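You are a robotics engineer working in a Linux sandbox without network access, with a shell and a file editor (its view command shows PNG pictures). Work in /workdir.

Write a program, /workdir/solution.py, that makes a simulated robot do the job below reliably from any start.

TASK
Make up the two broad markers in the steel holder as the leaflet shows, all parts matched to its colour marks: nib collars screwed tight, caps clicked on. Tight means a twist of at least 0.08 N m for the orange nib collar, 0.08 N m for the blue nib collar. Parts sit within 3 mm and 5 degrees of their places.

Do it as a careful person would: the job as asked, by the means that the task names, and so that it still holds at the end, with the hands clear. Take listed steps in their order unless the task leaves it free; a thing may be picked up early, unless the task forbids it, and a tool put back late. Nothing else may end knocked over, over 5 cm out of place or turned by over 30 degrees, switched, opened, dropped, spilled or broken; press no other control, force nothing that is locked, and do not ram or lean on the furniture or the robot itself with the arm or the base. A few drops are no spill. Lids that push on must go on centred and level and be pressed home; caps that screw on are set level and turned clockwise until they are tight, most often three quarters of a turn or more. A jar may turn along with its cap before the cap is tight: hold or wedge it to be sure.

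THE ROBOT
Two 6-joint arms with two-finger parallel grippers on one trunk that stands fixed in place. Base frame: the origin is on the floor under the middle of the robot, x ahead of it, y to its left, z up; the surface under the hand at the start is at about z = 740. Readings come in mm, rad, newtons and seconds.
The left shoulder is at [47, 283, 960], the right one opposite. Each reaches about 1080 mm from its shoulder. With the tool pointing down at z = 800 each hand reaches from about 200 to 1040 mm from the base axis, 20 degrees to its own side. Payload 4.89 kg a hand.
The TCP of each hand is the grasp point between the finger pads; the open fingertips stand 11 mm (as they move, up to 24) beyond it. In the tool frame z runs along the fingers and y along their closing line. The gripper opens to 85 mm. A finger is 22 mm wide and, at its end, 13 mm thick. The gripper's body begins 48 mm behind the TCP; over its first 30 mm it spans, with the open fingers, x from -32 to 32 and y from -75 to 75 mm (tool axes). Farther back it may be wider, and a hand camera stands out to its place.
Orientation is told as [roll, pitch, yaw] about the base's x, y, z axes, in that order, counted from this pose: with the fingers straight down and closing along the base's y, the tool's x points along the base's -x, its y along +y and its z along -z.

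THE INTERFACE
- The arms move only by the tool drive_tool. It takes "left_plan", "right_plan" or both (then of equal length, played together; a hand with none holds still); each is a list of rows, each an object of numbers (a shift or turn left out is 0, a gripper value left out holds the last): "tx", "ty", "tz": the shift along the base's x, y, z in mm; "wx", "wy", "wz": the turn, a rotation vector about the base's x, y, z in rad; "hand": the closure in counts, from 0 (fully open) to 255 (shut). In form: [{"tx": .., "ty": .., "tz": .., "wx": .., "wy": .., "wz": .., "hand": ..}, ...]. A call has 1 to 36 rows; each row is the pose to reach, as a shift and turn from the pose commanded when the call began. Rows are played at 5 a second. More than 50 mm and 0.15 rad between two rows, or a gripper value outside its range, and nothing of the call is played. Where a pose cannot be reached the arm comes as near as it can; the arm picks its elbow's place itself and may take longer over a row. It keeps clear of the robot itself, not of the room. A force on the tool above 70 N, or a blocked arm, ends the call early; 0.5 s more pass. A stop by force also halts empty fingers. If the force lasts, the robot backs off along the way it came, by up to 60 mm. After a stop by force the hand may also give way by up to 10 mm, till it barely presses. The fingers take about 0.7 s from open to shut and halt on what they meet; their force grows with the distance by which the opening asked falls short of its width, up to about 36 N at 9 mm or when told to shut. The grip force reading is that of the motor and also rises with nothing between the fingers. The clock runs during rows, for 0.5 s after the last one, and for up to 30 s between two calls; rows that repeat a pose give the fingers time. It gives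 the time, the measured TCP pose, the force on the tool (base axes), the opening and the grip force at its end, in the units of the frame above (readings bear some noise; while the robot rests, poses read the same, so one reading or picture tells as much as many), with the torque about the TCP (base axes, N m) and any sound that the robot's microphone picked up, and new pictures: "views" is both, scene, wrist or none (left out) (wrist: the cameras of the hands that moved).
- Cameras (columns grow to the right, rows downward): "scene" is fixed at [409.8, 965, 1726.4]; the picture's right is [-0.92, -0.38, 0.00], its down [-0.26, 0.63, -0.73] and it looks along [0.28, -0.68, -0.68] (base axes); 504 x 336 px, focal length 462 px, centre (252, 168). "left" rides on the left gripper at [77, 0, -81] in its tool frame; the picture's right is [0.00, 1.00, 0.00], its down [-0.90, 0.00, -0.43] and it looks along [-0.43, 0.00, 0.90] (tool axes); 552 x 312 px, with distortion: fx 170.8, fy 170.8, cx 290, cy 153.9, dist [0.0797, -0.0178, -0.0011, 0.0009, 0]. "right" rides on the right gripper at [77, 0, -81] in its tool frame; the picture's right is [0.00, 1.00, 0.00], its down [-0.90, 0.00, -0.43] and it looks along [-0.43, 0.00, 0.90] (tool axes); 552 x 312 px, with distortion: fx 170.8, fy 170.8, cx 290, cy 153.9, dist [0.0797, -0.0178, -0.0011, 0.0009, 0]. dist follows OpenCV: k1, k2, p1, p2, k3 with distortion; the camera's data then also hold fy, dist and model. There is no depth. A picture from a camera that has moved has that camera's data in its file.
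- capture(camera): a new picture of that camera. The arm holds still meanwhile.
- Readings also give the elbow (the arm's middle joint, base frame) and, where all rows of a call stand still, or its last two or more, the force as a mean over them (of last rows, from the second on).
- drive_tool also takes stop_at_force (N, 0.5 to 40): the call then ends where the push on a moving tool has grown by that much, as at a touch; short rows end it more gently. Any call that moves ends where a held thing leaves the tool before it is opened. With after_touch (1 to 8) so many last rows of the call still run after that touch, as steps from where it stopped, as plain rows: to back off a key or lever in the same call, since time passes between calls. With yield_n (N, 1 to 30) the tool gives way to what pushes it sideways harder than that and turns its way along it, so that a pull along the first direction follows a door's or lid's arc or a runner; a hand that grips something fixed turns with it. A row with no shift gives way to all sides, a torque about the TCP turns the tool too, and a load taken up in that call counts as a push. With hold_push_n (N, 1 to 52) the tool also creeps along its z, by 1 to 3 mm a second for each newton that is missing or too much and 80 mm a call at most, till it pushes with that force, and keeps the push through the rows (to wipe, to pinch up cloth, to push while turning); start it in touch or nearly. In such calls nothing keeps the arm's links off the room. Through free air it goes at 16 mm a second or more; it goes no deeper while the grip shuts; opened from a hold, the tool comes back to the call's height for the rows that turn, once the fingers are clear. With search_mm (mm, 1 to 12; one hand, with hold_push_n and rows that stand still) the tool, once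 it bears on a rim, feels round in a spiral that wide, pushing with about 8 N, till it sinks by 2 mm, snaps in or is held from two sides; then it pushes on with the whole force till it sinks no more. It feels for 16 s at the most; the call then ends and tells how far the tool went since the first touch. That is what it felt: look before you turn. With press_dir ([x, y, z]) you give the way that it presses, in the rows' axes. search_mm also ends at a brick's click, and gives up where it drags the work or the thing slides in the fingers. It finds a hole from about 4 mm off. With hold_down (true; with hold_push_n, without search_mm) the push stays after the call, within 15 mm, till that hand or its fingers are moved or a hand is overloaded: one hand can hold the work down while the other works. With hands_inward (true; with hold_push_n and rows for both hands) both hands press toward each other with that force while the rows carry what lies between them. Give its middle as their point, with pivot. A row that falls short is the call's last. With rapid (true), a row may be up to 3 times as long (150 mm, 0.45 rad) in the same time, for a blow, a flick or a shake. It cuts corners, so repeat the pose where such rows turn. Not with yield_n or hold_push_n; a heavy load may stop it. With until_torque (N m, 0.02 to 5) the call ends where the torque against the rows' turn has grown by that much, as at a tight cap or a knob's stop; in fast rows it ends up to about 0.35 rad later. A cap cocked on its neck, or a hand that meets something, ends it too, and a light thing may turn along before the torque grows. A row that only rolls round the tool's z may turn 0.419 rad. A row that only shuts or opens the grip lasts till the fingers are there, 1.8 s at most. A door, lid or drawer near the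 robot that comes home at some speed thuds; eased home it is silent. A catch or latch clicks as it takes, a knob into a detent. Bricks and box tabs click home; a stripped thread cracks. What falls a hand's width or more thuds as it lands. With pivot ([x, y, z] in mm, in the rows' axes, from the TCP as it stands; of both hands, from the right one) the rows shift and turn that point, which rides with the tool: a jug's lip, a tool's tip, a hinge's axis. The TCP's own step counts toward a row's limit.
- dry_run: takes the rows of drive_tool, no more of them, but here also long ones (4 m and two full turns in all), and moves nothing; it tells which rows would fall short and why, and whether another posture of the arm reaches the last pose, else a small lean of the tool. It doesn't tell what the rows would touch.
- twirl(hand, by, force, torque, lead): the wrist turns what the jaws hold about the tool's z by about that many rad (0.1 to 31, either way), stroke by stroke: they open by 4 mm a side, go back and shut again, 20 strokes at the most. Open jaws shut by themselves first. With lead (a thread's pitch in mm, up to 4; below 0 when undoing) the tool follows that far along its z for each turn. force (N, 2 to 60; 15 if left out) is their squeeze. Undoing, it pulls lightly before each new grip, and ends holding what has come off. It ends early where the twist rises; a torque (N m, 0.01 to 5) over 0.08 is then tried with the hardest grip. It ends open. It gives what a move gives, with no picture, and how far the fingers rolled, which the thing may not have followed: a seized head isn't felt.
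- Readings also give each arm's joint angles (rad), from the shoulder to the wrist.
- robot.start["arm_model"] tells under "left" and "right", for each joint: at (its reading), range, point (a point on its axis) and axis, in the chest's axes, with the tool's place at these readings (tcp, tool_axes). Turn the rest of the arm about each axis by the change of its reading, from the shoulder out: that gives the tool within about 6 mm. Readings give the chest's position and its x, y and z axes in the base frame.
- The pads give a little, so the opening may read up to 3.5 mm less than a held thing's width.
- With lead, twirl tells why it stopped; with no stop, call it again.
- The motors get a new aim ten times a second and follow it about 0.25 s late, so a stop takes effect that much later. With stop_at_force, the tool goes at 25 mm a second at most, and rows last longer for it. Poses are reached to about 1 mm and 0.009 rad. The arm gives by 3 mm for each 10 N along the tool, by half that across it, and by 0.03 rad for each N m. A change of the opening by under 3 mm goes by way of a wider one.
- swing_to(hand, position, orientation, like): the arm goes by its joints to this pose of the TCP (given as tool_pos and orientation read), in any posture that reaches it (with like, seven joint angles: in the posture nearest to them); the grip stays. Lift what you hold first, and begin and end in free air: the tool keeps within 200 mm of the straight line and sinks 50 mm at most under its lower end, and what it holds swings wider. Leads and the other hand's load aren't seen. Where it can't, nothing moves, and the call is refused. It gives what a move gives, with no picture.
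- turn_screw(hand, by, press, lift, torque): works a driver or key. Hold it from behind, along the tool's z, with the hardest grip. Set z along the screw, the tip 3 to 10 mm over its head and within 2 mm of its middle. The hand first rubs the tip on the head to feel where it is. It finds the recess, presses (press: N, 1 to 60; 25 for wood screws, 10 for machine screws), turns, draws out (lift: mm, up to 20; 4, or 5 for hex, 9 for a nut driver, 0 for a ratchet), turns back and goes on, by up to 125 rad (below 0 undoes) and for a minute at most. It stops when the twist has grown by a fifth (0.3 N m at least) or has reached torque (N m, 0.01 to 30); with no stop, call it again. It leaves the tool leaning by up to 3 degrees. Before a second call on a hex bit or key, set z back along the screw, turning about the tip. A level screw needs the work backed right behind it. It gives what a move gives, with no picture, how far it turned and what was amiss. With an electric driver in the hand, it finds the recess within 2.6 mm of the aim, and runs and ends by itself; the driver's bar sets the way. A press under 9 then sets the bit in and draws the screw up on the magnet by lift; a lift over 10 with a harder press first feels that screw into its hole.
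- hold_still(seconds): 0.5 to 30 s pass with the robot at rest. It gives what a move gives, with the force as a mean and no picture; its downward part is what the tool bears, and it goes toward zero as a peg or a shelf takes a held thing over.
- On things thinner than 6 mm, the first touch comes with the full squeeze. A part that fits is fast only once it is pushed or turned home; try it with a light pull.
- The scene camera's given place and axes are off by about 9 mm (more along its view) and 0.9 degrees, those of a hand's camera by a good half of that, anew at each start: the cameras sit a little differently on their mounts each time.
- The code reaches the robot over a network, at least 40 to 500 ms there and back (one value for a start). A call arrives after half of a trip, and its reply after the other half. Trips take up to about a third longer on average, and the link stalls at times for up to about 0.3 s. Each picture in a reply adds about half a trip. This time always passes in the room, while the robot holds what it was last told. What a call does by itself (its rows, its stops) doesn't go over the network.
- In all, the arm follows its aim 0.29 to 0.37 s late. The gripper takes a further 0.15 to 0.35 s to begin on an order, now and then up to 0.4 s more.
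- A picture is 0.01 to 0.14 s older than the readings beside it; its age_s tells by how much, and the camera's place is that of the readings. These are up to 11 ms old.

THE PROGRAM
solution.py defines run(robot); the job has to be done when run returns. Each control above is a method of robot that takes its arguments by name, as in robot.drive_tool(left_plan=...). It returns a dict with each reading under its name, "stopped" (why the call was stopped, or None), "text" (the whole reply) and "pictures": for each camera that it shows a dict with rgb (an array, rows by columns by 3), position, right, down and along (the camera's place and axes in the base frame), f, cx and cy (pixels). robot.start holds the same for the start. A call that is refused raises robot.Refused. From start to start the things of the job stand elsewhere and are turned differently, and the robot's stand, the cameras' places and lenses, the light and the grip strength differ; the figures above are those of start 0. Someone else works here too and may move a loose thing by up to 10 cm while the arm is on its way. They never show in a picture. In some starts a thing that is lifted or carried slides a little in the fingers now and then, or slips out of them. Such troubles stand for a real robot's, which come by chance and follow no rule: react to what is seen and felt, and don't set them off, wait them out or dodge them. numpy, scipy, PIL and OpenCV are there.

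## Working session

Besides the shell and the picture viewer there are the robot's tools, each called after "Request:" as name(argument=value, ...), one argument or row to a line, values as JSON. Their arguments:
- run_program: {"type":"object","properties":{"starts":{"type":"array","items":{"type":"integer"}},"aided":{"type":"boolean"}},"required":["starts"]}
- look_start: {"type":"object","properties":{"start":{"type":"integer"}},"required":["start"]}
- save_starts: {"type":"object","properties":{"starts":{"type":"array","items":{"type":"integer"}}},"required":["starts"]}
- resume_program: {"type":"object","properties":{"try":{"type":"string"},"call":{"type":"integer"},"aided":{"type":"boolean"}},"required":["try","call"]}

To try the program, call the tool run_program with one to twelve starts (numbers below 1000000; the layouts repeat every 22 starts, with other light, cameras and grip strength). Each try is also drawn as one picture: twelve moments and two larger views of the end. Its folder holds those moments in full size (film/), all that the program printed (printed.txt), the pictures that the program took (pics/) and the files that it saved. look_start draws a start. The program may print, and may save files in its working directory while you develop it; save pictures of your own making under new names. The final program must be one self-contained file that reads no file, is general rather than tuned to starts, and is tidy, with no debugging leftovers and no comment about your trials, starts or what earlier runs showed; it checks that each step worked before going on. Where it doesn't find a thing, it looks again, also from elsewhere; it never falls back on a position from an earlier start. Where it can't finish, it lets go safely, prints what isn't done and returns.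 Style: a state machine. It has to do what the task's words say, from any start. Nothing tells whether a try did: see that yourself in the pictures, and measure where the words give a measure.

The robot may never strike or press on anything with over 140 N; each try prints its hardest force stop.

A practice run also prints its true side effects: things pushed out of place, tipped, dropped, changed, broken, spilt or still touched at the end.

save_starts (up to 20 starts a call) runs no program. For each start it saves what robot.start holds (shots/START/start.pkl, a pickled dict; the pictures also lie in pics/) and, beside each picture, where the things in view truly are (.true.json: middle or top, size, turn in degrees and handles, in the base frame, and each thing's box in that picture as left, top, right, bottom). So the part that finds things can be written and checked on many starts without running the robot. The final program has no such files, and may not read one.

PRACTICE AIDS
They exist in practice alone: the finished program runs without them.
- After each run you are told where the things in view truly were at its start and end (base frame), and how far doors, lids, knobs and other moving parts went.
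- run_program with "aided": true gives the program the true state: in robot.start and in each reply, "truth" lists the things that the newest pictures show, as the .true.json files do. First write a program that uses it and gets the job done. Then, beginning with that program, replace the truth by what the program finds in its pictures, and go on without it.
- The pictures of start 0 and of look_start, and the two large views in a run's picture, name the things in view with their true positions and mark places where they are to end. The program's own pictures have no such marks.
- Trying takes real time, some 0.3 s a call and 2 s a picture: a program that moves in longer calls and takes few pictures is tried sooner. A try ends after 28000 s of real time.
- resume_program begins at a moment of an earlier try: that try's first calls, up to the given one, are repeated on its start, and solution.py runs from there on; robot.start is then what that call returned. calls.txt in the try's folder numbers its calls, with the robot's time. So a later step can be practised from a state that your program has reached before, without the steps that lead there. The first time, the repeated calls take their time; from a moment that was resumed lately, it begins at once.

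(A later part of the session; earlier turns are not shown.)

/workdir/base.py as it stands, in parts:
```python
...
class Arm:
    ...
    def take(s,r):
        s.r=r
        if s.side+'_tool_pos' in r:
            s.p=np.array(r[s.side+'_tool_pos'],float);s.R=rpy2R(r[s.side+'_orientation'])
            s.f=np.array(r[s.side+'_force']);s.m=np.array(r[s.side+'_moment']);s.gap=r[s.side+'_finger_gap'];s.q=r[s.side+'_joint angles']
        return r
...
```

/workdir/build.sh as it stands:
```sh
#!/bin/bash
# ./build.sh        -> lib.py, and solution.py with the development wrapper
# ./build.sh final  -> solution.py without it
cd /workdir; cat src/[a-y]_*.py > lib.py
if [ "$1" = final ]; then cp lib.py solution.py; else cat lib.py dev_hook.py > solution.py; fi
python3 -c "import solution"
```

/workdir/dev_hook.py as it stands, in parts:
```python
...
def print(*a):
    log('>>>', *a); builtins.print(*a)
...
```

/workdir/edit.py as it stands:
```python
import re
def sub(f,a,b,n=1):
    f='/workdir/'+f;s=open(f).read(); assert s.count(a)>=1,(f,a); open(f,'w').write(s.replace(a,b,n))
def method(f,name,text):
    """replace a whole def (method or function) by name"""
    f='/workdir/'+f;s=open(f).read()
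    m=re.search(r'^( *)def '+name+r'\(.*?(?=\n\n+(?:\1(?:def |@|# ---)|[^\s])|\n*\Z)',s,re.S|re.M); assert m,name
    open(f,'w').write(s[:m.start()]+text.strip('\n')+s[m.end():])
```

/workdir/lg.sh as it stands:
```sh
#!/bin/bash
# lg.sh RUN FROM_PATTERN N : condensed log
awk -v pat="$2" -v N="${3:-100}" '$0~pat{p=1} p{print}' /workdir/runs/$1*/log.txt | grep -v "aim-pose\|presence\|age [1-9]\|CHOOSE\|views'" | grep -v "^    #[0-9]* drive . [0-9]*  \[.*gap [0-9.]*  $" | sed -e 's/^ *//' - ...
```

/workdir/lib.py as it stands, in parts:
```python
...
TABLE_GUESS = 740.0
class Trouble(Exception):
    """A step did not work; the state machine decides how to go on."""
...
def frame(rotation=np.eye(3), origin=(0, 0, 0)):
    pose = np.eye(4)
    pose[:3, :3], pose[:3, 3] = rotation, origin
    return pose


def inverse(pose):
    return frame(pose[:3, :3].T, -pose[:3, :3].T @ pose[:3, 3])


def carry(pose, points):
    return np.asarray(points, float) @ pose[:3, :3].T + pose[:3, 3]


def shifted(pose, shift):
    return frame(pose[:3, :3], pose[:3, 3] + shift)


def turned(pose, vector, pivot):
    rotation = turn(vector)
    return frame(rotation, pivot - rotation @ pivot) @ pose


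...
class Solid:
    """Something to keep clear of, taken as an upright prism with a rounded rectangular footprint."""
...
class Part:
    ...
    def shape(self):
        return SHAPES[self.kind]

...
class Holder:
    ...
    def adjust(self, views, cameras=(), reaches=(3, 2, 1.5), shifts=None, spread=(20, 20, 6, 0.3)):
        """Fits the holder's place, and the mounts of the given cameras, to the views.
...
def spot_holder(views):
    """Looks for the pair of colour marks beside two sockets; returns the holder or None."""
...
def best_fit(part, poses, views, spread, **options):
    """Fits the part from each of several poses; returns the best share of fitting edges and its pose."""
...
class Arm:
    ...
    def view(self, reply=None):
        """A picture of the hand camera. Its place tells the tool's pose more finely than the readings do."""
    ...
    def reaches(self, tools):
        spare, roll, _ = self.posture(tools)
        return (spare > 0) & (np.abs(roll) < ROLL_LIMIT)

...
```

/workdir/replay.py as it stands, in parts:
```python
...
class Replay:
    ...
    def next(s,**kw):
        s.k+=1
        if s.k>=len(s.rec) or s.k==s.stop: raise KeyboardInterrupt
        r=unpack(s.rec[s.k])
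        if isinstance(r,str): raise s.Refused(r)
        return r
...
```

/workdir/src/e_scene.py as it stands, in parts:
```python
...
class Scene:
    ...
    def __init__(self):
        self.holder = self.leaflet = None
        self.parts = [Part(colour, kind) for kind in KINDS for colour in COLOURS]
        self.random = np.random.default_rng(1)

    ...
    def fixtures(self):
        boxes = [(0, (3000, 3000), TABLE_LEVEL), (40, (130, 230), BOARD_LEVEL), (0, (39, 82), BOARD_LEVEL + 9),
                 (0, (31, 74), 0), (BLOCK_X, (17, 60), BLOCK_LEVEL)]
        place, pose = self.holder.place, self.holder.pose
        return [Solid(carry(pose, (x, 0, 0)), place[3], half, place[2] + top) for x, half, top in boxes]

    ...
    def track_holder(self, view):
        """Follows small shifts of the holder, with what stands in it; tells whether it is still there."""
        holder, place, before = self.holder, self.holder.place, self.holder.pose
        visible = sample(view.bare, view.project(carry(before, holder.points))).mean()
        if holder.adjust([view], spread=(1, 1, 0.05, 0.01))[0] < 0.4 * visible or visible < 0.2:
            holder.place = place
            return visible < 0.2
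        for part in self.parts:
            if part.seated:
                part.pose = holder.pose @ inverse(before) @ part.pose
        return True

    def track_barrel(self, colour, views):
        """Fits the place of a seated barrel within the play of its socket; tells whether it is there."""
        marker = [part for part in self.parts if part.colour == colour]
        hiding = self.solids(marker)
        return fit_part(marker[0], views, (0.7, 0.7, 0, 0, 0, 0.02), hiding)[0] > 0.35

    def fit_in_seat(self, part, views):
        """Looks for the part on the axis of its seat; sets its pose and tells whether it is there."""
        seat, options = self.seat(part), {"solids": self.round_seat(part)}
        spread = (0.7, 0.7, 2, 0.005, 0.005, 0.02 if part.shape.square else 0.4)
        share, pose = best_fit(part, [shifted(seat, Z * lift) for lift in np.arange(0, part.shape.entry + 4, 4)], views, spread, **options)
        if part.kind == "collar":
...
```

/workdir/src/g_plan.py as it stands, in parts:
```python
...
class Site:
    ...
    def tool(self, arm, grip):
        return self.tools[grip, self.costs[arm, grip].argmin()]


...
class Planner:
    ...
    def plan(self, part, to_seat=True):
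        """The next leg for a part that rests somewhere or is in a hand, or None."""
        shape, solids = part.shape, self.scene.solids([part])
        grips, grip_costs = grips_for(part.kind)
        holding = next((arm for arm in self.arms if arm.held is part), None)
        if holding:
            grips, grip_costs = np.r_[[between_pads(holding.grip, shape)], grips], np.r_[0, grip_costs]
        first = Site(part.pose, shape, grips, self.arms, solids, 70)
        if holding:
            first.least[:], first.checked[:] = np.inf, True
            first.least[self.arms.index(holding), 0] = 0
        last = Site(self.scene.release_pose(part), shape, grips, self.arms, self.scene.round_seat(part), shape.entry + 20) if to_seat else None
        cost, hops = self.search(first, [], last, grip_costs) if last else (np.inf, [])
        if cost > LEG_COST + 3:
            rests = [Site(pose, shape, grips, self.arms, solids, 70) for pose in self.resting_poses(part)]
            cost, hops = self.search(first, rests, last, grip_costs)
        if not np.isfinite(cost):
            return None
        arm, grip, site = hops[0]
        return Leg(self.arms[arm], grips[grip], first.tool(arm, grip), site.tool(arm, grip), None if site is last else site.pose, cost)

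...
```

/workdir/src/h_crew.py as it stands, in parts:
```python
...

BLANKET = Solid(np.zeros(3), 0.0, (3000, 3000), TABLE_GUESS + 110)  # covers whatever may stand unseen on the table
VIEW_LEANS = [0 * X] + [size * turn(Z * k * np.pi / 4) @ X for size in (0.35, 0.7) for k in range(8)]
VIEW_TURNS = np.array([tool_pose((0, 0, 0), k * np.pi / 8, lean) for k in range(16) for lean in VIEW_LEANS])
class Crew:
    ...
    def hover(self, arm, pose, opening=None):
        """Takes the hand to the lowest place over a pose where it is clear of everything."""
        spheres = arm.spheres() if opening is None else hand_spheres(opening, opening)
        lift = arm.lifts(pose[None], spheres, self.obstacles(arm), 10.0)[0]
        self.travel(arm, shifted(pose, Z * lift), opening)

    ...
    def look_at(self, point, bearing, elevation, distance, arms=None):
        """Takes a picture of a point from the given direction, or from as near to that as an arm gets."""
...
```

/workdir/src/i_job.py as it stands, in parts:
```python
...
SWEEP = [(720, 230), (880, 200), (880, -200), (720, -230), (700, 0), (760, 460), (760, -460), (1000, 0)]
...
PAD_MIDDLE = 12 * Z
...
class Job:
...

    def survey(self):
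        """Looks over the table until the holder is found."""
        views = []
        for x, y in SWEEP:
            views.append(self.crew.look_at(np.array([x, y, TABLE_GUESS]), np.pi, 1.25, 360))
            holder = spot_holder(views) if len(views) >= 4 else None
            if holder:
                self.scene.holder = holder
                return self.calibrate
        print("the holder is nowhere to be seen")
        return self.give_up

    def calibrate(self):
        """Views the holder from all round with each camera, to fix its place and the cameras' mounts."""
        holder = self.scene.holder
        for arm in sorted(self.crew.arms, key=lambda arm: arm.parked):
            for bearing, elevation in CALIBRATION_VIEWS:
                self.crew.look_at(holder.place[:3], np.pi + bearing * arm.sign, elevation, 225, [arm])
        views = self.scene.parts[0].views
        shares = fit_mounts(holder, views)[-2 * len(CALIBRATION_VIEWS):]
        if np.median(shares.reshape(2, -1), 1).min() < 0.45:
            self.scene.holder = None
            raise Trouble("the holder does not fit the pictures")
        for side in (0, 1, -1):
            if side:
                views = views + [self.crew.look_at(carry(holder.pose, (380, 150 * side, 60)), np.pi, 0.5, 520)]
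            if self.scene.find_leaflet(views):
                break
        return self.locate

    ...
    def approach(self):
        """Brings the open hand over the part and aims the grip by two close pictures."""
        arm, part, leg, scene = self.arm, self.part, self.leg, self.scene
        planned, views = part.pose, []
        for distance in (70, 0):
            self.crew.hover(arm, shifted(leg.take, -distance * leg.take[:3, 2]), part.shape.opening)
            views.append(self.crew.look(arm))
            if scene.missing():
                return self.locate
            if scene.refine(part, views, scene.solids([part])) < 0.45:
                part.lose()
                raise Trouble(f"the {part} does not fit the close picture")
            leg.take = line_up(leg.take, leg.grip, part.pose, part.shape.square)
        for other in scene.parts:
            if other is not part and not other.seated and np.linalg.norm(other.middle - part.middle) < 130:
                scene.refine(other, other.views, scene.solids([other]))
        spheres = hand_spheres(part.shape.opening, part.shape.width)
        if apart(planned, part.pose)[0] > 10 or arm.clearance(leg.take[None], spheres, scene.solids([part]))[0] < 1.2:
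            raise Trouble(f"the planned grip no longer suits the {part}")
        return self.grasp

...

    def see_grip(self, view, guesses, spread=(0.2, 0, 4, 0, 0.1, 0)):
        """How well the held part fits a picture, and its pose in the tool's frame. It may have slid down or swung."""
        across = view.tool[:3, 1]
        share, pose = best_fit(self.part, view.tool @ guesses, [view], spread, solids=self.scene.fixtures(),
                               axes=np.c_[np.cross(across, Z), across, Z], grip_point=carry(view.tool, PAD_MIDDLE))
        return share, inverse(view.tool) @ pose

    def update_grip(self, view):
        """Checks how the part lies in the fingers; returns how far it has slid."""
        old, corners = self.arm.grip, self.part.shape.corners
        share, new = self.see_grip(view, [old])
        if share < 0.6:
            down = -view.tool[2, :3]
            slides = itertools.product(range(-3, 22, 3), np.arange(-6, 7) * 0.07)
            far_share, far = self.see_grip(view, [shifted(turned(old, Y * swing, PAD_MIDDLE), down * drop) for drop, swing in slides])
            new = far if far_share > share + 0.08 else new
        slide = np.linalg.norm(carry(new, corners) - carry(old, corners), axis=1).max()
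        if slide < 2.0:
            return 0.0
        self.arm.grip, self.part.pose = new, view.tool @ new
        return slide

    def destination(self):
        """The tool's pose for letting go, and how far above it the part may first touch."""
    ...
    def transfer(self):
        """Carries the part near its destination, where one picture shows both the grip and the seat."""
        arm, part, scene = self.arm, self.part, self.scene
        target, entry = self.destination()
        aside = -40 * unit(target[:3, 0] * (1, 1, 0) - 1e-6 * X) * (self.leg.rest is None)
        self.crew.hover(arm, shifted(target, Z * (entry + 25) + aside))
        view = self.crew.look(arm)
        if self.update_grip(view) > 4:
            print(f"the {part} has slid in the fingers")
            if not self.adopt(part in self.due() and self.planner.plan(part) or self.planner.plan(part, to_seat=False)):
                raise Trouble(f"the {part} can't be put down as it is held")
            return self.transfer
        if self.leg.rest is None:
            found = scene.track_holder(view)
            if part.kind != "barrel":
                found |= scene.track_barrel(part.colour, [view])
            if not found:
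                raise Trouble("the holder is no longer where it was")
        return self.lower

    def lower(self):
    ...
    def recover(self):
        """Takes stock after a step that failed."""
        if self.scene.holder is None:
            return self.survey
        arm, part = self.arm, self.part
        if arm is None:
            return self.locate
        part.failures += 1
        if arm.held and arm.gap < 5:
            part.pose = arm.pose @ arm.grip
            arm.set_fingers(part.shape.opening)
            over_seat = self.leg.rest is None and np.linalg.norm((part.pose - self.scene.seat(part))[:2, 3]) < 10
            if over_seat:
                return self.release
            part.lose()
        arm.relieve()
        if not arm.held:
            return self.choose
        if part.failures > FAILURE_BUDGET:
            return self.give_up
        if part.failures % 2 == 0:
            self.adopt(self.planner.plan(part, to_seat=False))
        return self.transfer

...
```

View /workdir/tmp/a.png

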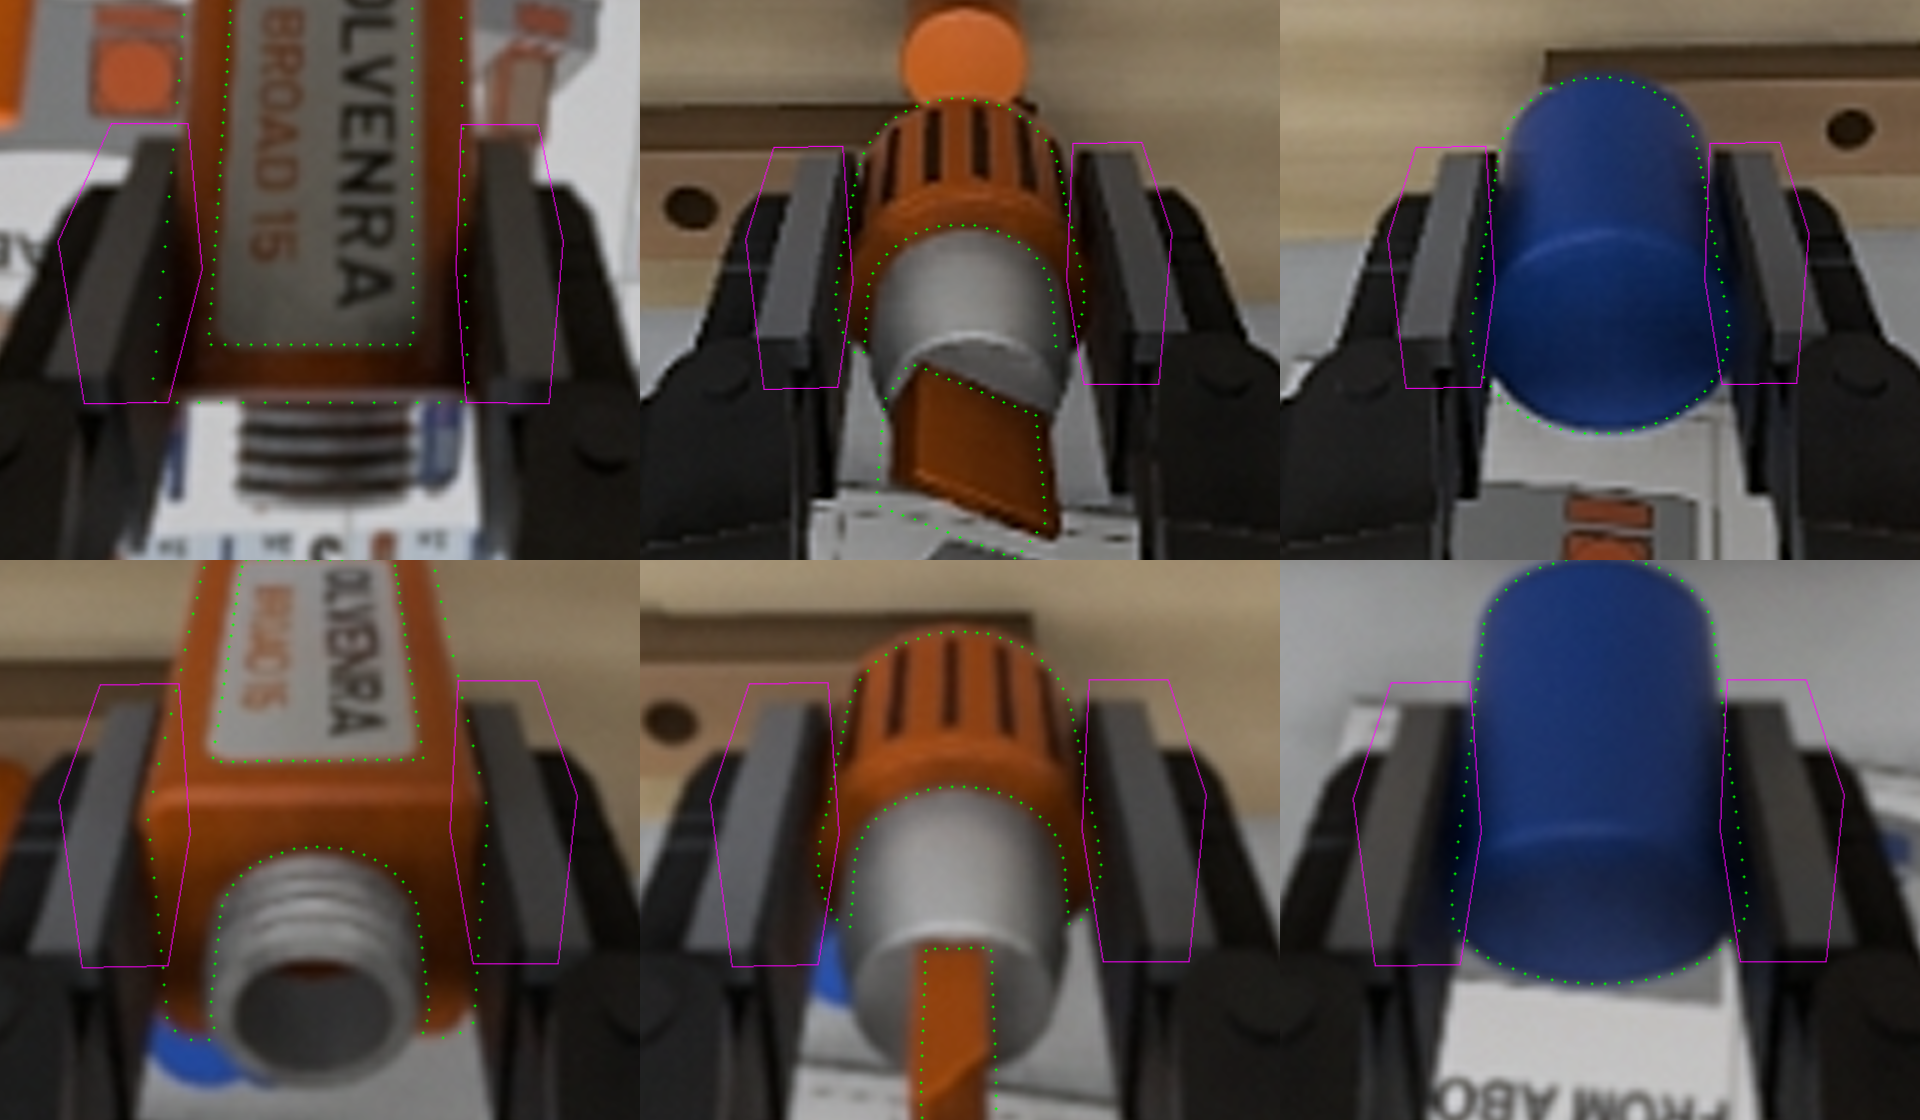

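```bash
cd /workdir && cat > ed1.py <<'E'
from edit import *
J='src/i_job.py'
method(J,'see_grip','''
    def see_grip(self, view, guesses):
        """How well the held part fits a picture, and its pose in the tool's frame. It may have slid down or swung."""
        across = view.tool[:3, 1]
        share, pose = best_fit(self.part, view.tool @ guesses, [view], (0.2, 1, 4, 0, 0.1, 0), solids=self.scene.fixtures(),
                               axes=np.c_[np.cross(across, Z), across, Z], grip_point=carry(view.tool, PAD_MIDDLE))
        return share, inverse(view.tool) @ pose
''')
method(J,'update_grip','''
    def update_grip(self, view):
        """Checks how the part lies in the fingers; returns how far it has slid."""
        old, corners = self.arm.grip, self.part.shape.corners
        share, new = self.see_grip(view, [old])
        old = shifted(old, Y * np.clip(new[1, 3] - old[1, 3], -1.5, 1.5))
        if share < 0.65:
            down = -view.tool[2, :3]
            slides = itertools.product(range(-3, 22, 3), np.arange(-6, 7) * 0.07)
            far_share, far = self.see_grip(view, [shifted(turned(old, Y * swing, PAD_MIDDLE), down * drop) for drop, swing in slides])
            new = far if far_share > share + 0.12 else new
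        slide = np.linalg.norm(carry(new, corners) - carry(old, corners), axis=1).max()
        self.arm.grip = new if slide > 2.0 else old
        self.part.pose = view.tool @ self.arm.grip
        return slide
''')
sub(J,'''        for distance in (70, 0):
            self.crew.hover(arm, shifted(leg.take, -distance * leg.take[:3, 2]), part.shape.opening)
''','''        back = -leg.take[:3, 2] if arm.reaches(shifted(leg.take, 40 * Z - 70 * leg.take[:3, 2])) else Z
        for distance in (70, 0):
            self.crew.hover(arm, shifted(leg.take, distance * back), part.shape.opening)
''')
method(J,'survey','''
    def survey(self):
        """Looks over the table until the holder is found."""
        views = []
        for x, y in SWEEP:
            views.append(self.crew.look_at(np.array([x, y, TABLE_GUESS]), np.pi, 1.25, 360))
            holder = spot_holder(views) if len(views) >= 4 else None
            if holder:
                self.scene.place_holder(holder, views)
                return self.recover if self.calibrated else self.calibrate
        print("the holder is nowhere to be seen")
        return self.give_up
''')
sub(J,'''            self.scene.holder = None
            raise Trouble("the holder does not fit the pictures")
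''','''            self.scene.holder_lost = True
            raise Trouble("the holder does not fit the pictures")
        self.calibrated = True
''')
sub(J,'''            if not found:
                raise Trouble("the holder is no longer where it was")
''','''            if not found:
                scene.holder_lost = True
                raise Trouble("the holder is not seen where it was")
''')
sub(J,'''        if self.scene.holder is None:
            return self.survey
''','''        if self.scene.holder_lost or not self.calibrated:
            return self.survey
''')
S='src/e_scene.py'
sub(S,'''        self.holder = self.leaflet = None
''','''        self.holder, self.leaflet, self.holder_lost = None, None, True
''')
sub(S,'''            return visible < 0.2
        for part in self.parts:
            if part.seated:
                part.pose = holder.pose @ inverse(before) @ part.pose
        return True
''','''            return visible < 0.2
        self.follow_holder(before)
        return True

    def place_holder(self, holder, views):
        """Takes over a holder that was found anew; its height stays as it was measured."""
        before, self.holder, self.holder_lost = self.holder, holder, False
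        if before:
            holder.place[2] = before.place[2]
            holder.adjust(views, spread=(10, 10, 0.05, 0.05))
            self.follow_holder(before.pose)

    def follow_holder(self, before):
        for part in self.parts:
            if part.seated:
                part.pose = self.holder.pose @ inverse(before) @ part.pose
''')
H='src/h_crew.py'
sub(H,'''BLANKET = Solid(np.zeros(3), 0.0, (3000, 3000), TABLE_GUESS + 110)  # covers whatever may stand unseen on the table
''','''# these cover whatever may stand unseen on the table: a loose part, or a marker in the holder
BLANKET, HIGH_BLANKET = (Solid(np.zeros(3), 0.0, (3000, 3000), TABLE_GUESS + height) for height in (110, 165))
''')
sub(H,'''        if self.scene.holder is None:
            return [BLANKET]
''','''        if self.scene.holder_lost:
            return [HIGH_BLANKET]
''')
G='src/g_plan.py'
sub(G,'''        holding = next((arm for arm in self.arms if arm.held is part), None)
''','''        grip_costs = grip_costs + self.scene.random.exponential(2.0 * max(part.failures - 1, 0), len(grips))  # no rut after failures
        holding = next((arm for arm in self.arms if arm.held is part), None)
''')
E
python3 ed1.py && ./build.sh
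```

```text
(no output)
```

Request:
run_program(
  starts=[3,4,6,7,8,9],
  aided=true,
)

```text
start 3: the program ran to its end; ended at 1078 s after 342 calls; force stops 0; side effects: none; picture: runs/016_start3/film.png
truly, at the start (base frame, mm): orange marker barrel middle [786.0, -152.0, 793.0], turned 30.0 degrees; orange ink cartridge middle [841.0, -57.0, 798.0], turned -90.0 degrees; blue marker barrel middle [955.0, 112.0, 756.0], turned -173.0 degrees; blue ink cartridge middle [841.0, 7.0, 798.0], turned -90.0 degrees; orange nib collar middle [642.0, 78.0, 775.0], turned 94.0 degrees; orange broad marker cap middle [931.0, -76.0, 758.0], turned -58.0 degrees; blue nib collar middle [667.0, -236.0, 775.0], turned 68.0 degrees; blue broad marker cap middle [916.0, -199.0, 755.0], turned 90.0 degrees; steel marker holder middle [726.0, -25.0, 766.0], turned -90.0 degrees; marker project board middle [766.0, -25.0, 757.0], turned -90.0 degrees
truly, at the end (base frame, mm): orange marker barrel middle [727.0, 14.0, 801.0], turned 0.0 degrees; blue marker barrel middle [726.0, -66.0, 801.0], turned -1.0 degrees; orange nib collar middle [727.0, 14.0, 863.0], turned 119.0 degrees; orange broad marker cap middle [727.0, 14.0, 879.0], turned -77.0 degrees; blue nib collar middle [726.0, -66.0, 863.0], turned 65.0 degrees; blue broad marker cap middle [726.0, -66.0, 879.0], turned -142.0 degrees
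the blue collar is no longer where it was
the blue cap has slid in the fingers
lower: the blue cap stopped 29 mm too high
lower: the blue cap stopped 31 mm too high
approach: the blue cap does not fit the close picture
both markers are made up
clock 1078 calls 342 pics 79 cpu 104

start 4: the program ran to its end; ended at 758 s after 249 calls; force stops 0; side effects: none; picture: runs/016_start4/film.png
truly, at the start (base frame, mm): orange marker barrel middle [757.0, -242.0, 756.0], turned 178.0 degrees; orange ink cartridge middle [891.0, 43.0, 798.0], turned -90.0 degrees; blue marker barrel middle [835.0, 211.0, 793.0], turned -156.0 degrees; blue ink cartridge middle [891.0, 107.0, 798.0], turned -90.0 degrees; orange nib collar middle [712.0, 361.0, 755.0], turned -7.0 degrees; orange broad marker cap middle [925.0, -45.0, 766.0], turned 165.0 degrees; blue nib collar middle [932.0, 137.0, 775.0], turned 179.0 degrees; blue broad marker cap middle [694.0, 152.0, 766.0], turned 66.0 degrees; steel marker holder middle [776.0, 75.0, 766.0], turned -90.0 degrees
truly, at the end (base frame, mm): orange marker barrel middle [776.0, 115.0, 801.0], turned -92.0 degrees; blue marker barrel middle [776.0, 35.0, 801.0], turned 90.0 degrees; orange nib collar middle [776.0, 115.0, 863.0], turned -131.0 degrees; orange broad marker cap middle [776.0, 115.0, 879.0], turned 157.0 degrees; blue nib collar middle [776.0, 35.0, 863.0], turned -173.0 degrees; blue broad marker cap middle [776.0, 35.0, 879.0], turned 34.0 degrees
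both markers are made up
clock 758 calls 249 pics 61 cpu 85

start 6: the program ran to its end; ended at 736 s after 251 calls; force stops 0; side effects: none; picture: runs/016_start6/film.png
truly, at the start (base frame, mm): orange marker barrel middle [920.0, -127.0, 785.0], turned -42.0 degrees; orange ink cartridge middle [841.0, -57.0, 798.0], turned -90.0 degrees; blue marker barrel middle [852.0, -176.0, 793.0], turned 125.0 degrees; blue ink cartridge middle [841.0, 7.0, 798.0], turned -90.0 degrees; orange nib collar middle [839.0, 61.0, 775.0], turned -39.0 degrees; orange broad marker cap middle [672.0, -153.0, 766.0], turned -128.0 degrees; blue nib collar middle [931.0, -26.0, 767.0], turned -29.0 degrees; blue broad marker cap middle [614.0, -160.0, 758.0], turned -42.0 degrees; steel marker holder middle [726.0, -25.0, 766.0], turned -90.0 degrees; marker project board middle [766.0, -25.0, 757.0], turned -90.0 degrees
truly, at the end (base frame, mm): orange marker barrel middle [726.0, 14.0, 801.0], turned -91.0 degrees; blue marker barrel middle [725.0, -65.0, 801.0], turned 179.0 degrees; orange nib collar middle [726.0, 14.0, 863.0], turned 29.0 degrees; orange broad marker cap middle [726.0, 14.0, 879.0], turned -178.0 degrees; blue nib collar middle [725.0, -65.0, 863.0], turned -52.0 degrees; blue broad marker cap middle [725.0, -65.0, 879.0], turned -41.0 degrees
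both markers are made up
clock 736 calls 251 pics 63 cpu 95

start 7: the program ran to its end; ended at 764 s after 270 calls; force stops 0; side effects: none; picture: runs/016_start7/film.png
truly, at the start (base frame, mm): orange marker barrel middle [854.0, -348.0, 785.0], turned -33.0 degrees; orange ink cartridge middle [891.0, -107.0, 798.0], turned -90.0 degrees; blue marker barrel middle [657.0, 116.0, 785.0], turned -155.0 degrees; blue ink cartridge middle [891.0, -43.0, 798.0], turned -90.0 degrees; orange nib collar middle [796.0, 86.0, 775.0], turned 89.0 degrees; orange broad marker cap middle [886.0, 3.0, 766.0], turned -30.0 degrees; blue nib collar middle [1009.0, -225.0, 753.0], turned -98.0 degrees; blue broad marker cap middle [857.0, 177.0, 755.0], turned 178.0 degrees; steel marker holder middle [776.0, -75.0, 766.0], turned -90.0 degrees; marker project board middle [816.0, -75.0, 757.0], turned -90.0 degrees
truly, at the end (base frame, mm): orange marker barrel middle [776.0, -35.0, 801.0], turned -2.0 degrees; blue marker barrel middle [775.0, -114.0, 801.0], turned -91.0 degrees; orange nib collar middle [776.0, -35.0, 863.0], turned 103.0 degrees; orange broad marker cap middle [776.0, -35.0, 879.0], turned 2.0 degrees; blue nib collar middle [775.0, -114.0, 863.0], turned -70.0 degrees; blue broad marker cap middle [775.0, -114.0, 879.0], turned 15.0 degrees
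both markers are made up
clock 764 calls 270 pics 65 cpu 82

start 8: the program ran to its end; ended at 821 s after 247 calls; force stops 0; side effects: none; picture: runs/016_start8/film.png
truly, at the start (base frame, mm): orange marker barrel middle [849.0, -53.0, 793.0], turned 149.0 degrees; orange ink cartridge middle [841.0, 43.0, 798.0], turned -90.0 degrees; blue marker barrel middle [764.0, 363.0, 756.0], turned 164.0 degrees; blue ink cartridge middle [841.0, 107.0, 798.0], turned -90.0 degrees; orange nib collar middle [692.0, 363.0, 755.0], turned -4.0 degrees; orange broad marker cap middle [944.0, 50.0, 758.0], turned -155.0 degrees; blue nib collar middle [662.0, 132.0, 775.0], turned -101.0 degrees; blue broad marker cap middle [930.0, -31.0, 758.0], turned 148.0 degrees; steel marker holder middle [726.0, 75.0, 766.0], turned -90.0 degrees; marker project board middle [766.0, 75.0, 757.0], turned -90.0 degrees
truly, at the end (base frame, mm): orange marker barrel middle [725.0, 114.0, 801.0], turned 88.0 degrees; blue marker barrel middle [725.0, 34.0, 801.0], turned 88.0 degrees; orange nib collar middle [725.0, 114.0, 863.0], turned -21.0 degrees; orange broad marker cap middle [725.0, 114.0, 879.0], turned -132.0 degrees; blue nib collar middle [725.0, 34.0, 863.0], turned -103.0 degrees; blue broad marker cap middle [725.0, 34.0, 879.0], turned 123.0 degrees
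the blue barrel is no longer where it was
both markers are made up
clock 821 calls 247 pics 64 cpu 87

start 9: the program ran to its end; ended at 594 s after 224 calls; force stops 0; side effects: mk wick orange is still touched; picture: runs/016_start9/film.png
truly, at the start (base frame, mm): orange marker barrel middle [647.0, -89.0, 793.0], turned -164.0 degrees; orange ink cartridge middle [841.0, -57.0, 798.0], turned -90.0 degrees; blue marker barrel middle [962.0, 78.0, 756.0], turned -171.0 degrees; blue ink cartridge middle [841.0, 7.0, 798.0], turned -90.0 degrees; orange nib collar middle [877.0, 272.0, 753.0], turned -154.0 degrees; orange broad marker cap middle [620.0, -149.0, 758.0], turned -161.0 degrees; blue nib collar middle [802.0, -303.0, 767.0], turned -150.0 degrees; blue broad marker cap middle [783.0, 299.0, 758.0], turned 135.0 degrees; steel marker holder middle [726.0, -25.0, 766.0], turned -90.0 degrees; marker project board middle [766.0, -25.0, 757.0], turned -90.0 degrees
truly, at the end (base frame, mm): orange marker barrel middle [721.0, 12.0, 801.0], turned 180.0 degrees; orange ink cartridge middle [519.0, 470.0, 956.0], turned -76.0 degrees; blue marker barrel middle [720.0, -68.0, 801.0], turned 90.0 degrees; blue ink cartridge middle [720.0, -69.0, 808.0], turned -131.0 degrees; orange nib collar middle [877.0, 272.0, 753.0], turned -154.0 degrees; orange broad marker cap middle [616.0, -149.0, 758.0], turned -162.0 degrees; blue nib collar middle [802.0, -303.0, 767.0], turned -150.0 degrees; blue broad marker cap middle [783.0, 299.0, 758.0], turned 135.0 degrees
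transfer: the blue barrel left the fingers
transfer: the blue barrel left the fingers
the blue barrel has slid in the fingers
the blue barrel has slid in the fingers
the blue barrel is no longer where it was
the blue barrel has slid in the fingers
transfer: the orange cartridge left the fingers
transfer: the holder is not seen where it was
the orange cartridge is no longer where it was
the holder is nowhere to be seen
give_up: the left arm finds no free way
not done: orange cartridge, orange collar, blue collar, orange cap, blue cap
clock 594 calls 224 pics 63 cpu 115
```

```bash
cd /workdir; ./lg.sh 016_start9 'TRANSFER blue barrel' 260 | grep -v "^= .* tilt [0-9]*/[0-9]* age 0$" | cut -c1-170
```

```text
[183s cpu 43] TRANSFER blue barrel
#65 drive l 8  [981.5  79.5 842.2] f [0.8 0.2 0.1] gap 0.0  8 (left: the held thing left the tool 
>>> transfer: the blue barrel left the fingers
[185s cpu 43] RECOVER blue barrel
[187s cpu 43] LOCATE blue barrel
[193s cpu 44] LOCATE blue barrel
[199s cpu 44] LOCATE blue barrel
.find_part blue barrel views 2 (array([962.3,  76.5, 755.3]), array([1. , 0.2, 0. ]))
.adopt left cost 9.3 take[lean 30 az 10 yaw 10 z 772] leave[lean 30 az -45 yaw -45 z 772] rest [ 634. -279.  755.] ax [ 0.7 -0.7  0. ]
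[199s cpu 52] APPROACH blue barrel
.refine blue barrel 0.94 [963.6  76.8 755.3]
.refine blue barrel 0.97 [963.4  77.  755.4]
[219s cpu 52] GRASP blue barrel
#78 drive l 8 {'stop_a': 5} [980.3  80.3 772. ] f [ 0.   0.2 -1. ] gap 45.4  
[224s cpu 52] TRANSFER blue barrel
#80 drive l 10  [980.4  80.8 854.9] f [ 0.2  0.7 -0.5] gap 0.0  10 (left: the held thing left the tool 
>>> transfer: the blue barrel left the fingers
[227s cpu 52] RECOVER blue barrel
[228s cpu 52] LOCATE blue barrel
[234s cpu 53] LOCATE blue barrel
[240s cpu 53] LOCATE blue barrel
.find_part blue barrel views 2 (array([974.9,  78. , 755.3]), array([1. , 0.2, 0. ]))
.adopt left cost 9.8 take[lean 30 az 9 yaw 9 z 772] leave[lean 30 az 0 yaw 0 z 772] rest [620. 259. 755.] ax [1. 0. 0.]
[240s cpu 56] APPROACH blue barrel
.refine blue barrel 0.92 [975.8  78.2 755.3]
.refine blue barrel 0.96 [975.9  78.3 755.4]
[256s cpu 56] GRASP blue barrel
#93 drive l 8 {'stop_a': 5} [983.8  78.9 772.6] f [ 0.1 -0.2 -0.1] gap 45.8  
[261s cpu 56] TRANSFER blue barrel
.see_grip 0.11 middle [15.2 -0.8 10.7] pitch -122.8
.best_fit n=117 share 0.72
.see_grip 0.72 middle [23.7 -1.6 29.7] pitch -125.2
.update_grip 25.0 grip [23.7 -1.6 29.7]
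>>> the blue barrel has slid in the fingers
.adopt left cost 8.0 take[lean 30 az -0 yaw 0 z 797] leave[lean 35 az -45 yaw -45 z 793] rest [ 634. -279.  755.] ax [ 0.7 -0.7  0. ]
[267s cpu 62] TRANSFER blue barrel
.see_grip 0.69 middle [21.9 -1.6 30.3] pitch -121.4
.update_grip 4.2 grip [21.9 -1.6 30.3]
>>> the blue barrel has slid in the fingers
.adopt left cost 7.9 take[lean 35 az -45 yaw -45 z 818] leave[lean 31 az -45 yaw -45 z 793] rest [ 634. -279.  755.] ax [ 0.7 -0.7  0. ]
[280s cpu 65] TRANSFER blue barrel
.see_grip 0.75 middle [22.1 -1.6 30.1] pitch -121.8
.update_grip 0.5 grip [21.9 -1.6 30.3]
[287s cpu 65] LOWER blue barrel
#110 drive l 5 {'stop_a': 4} [ 668.8 -310.5  792.2] f [ 0.3 -0.4  0.6] gap 31.8  5 (left: touch 
[294s cpu 65] RELEASE blue barrel
.adopt right cost 3.2 take[lean 60 az 135 yaw -45 z 767] leave[lean 30 az 90 yaw 90 z 832] SEAT
[296s cpu 65] APPROACH blue barrel
>>> the blue barrel is no longer where it was
[308s cpu 66] LOCATE blue barrel
[316s cpu 66] LOCATE blue barrel
.find_part blue barrel views 2 (array([ 638.3, -349.3,  755.3]), array([ 0.9, -0.3,  0. ]))
.adopt right cost 3.6 take[lean 60 az 161 yaw -19 z 767] leave[lean 30 az 90 yaw 90 z 832] SEAT
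[316s cpu 67] APPROACH blue barrel
.refine blue barrel 0.86 [ 638.1 -349.6  755.3]
.refine blue barrel 0.80 [ 638.3 -349.6  755.3]
[326s cpu 67] GRASP blue barrel
#125 drive r 8 {'stop_a': 5} [ 668.5 -359.1  765.2] f [0.4 0.1 0.2] gap 46.5  
[332s cpu 68] TRANSFER blue barrel
.see_grip 0.88 middle [ 5.1  0.  34.2] pitch -26.3
.update_grip 4.8 grip [ 5.1  0.  34.2]
>>> the blue barrel has slid in the fingers
.adopt right cost 0.6 take[lean 26 az 8 yaw -1 z 939] leave[lean 26 az 90 yaw 90 z 833] SEAT
[341s cpu 68] TRANSFER blue barrel
.see_grip 0.87 middle [ 4.9  0.  34.2] pitch -26.0
.update_grip 0.5 grip [ 5.1  0.  34.2]
.track_holder True [725.4 -25.  783.3  -0.2]
[345s cpu 68] LOWER blue barrel
#140 drive r 17 {'stop_a': 4} [725.  -76.7 840.4] f [ 3.8  1.4 -1.1] gap 31.9  14 (right: touch 
#141 drive r 5 {'hold_p': 10, 'search': 4} [720.8 -80.6 833.6] f [9.  1.9 4.5] gap 31.9 the right went: [-4.2, -3.8, -0.4] 
#144 drive r 4 {'stop_a': 4} [719.8 -80.3 833.9] f [ 1.  -0.5  0.1] gap 31.9  3 (right: touch 
[377s cpu 68] RELEASE blue barrel
[378s cpu 68] INSPECT blue barrel
.best_fit n=8 share 0.83
.fit_in_seat True over 0.6 at [720.2 -68.9 755.9]
.adopt right cost 1.1 take[lean 0 az 0 yaw 39 z 852] leave[lean 0 az 0 yaw 30 z 878] SEAT
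[390s cpu 79] APPROACH orange cartridge
.refine orange cartridge 0.78 [836.3 -60.3 797.1]
.refine orange cartridge 0.90 [836.1 -60.5 797.1]
.refine blue cartridge 0.72 [840.2   7.2 797.1]
[408s cpu 80] GRASP orange cartridge
#157 drive r 7 {'stop_a': 5} [836.  -60.5 851.7] f [-0.1 -0.9 -0.6] gap 27.4  
[414s cpu 80] TRANSFER orange cartridge
#160 drive r 9  [761.   35.2 973.6] f [ 0.7  1.3 -0.3] gap 0.0  9 (right: the held thing left the tool 
>>> transfer: the orange cartridge left the fingers
[418s cpu 80] RECOVER orange cartridge
[419s cpu 80] LOCATE orange cartridge
[423s cpu 80] LOCATE orange cartridge
[428s cpu 80] LOCATE orange cartridge
.find_part orange cartridge views 2 (array([793.8,  -5.3, 795.1]), array([0., 0., 1.]))
.adopt left cost 1.3 take[lean 0 az 0 yaw 4 z 850] leave[lean 0 az 0 yaw -30 z 876] SEAT
[428s cpu 91] APPROACH blue cartridge
.refine blue cartridge 0.79 [836.1   3.3 797.1]
.refine blue cartridge 0.90 [836.1   3.5 797.1]
.refine orange cartridge 0.92 [793.7  -5.6 795.1]
[453s cpu 91] GRASP blue cartridge
#173 drive l 7 {'stop_a': 5} [836.4   3.5 848.8] f [ 0.2  0.3 -0.8] gap 26.8  
[458s cpu 91] TRANSFER blue cartridge
.see_grip 0.74 middle [-0.4 -0.4 51.7] pitch 1.5
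.update_grip 2.7 grip [-0.4 -0.4 51.7]
.track_holder False [725.4 -25.  783.3  -0.2]
.track_barrel True [720.  -68.8 755.9]
[464s cpu 92] LOWER blue cartridge
#182 drive l 34 {'stop_a': 4} [720.2 -68.3 874.6] f [1.7 0.6 0.2] gap 12.7  
[477s cpu 92] RELEASE blue cartridge
[478s cpu 92] INSPECT blue cartridge
.best_fit n=23 share 0.75
.fit_in_seat True over -0.2 at [719.8 -69.1 759.1]
.adopt left cost 1.0 take[lean 0 az 0 yaw -19 z 848] leave[lean 0 az 0 yaw -15 z 876] SEAT
[494s cpu 105] APPROACH orange cartridge
.refine orange cartridge 0.84 [793.4  -5.6 795.1]
.refine orange cartridge 0.92 [793.6  -5.7 795.1]
[521s cpu 106] GRASP orange cartridge
#197 drive l 7 {'stop_a': 5} [794.9  -6.3 849.4] f [ 0.1 -0.6  0.6] gap 27.7  
[525s cpu 106] TRANSFER orange cartridge
.see_grip 0.81 middle [-0.4 -0.6 53.3] pitch 0.8
.update_grip 0.9 grip [ 0.  -0.6 53.3]
.track_holder False [725.4 -25.  783.3  -0.2]
.track_barrel False [726.3  15.4 755.9]
>>> transfer: the holder is not seen where it was
[530s cpu 106] RECOVER orange cartridge
[530s cpu 106] SURVEY orange cartridge
>>> the orange cartridge is no longer where it was
>>> the holder is nowhere to be seen
[586s cpu 113] GIVE_UP orange cartridge
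.adopt left cost 0.5 take[lean 20 az 45 yaw 45 z 1028] leave[lean 0 az 0 yaw 15 z 850] rest [841.   7. 749.] ax [0. 0. 1.]
>>> give_up: the left arm finds no free way
[594s cpu 115] FINISH orange cartridge
>>> not done: orange cartridge, orange collar, blue collar, orange cap, blue cap
```

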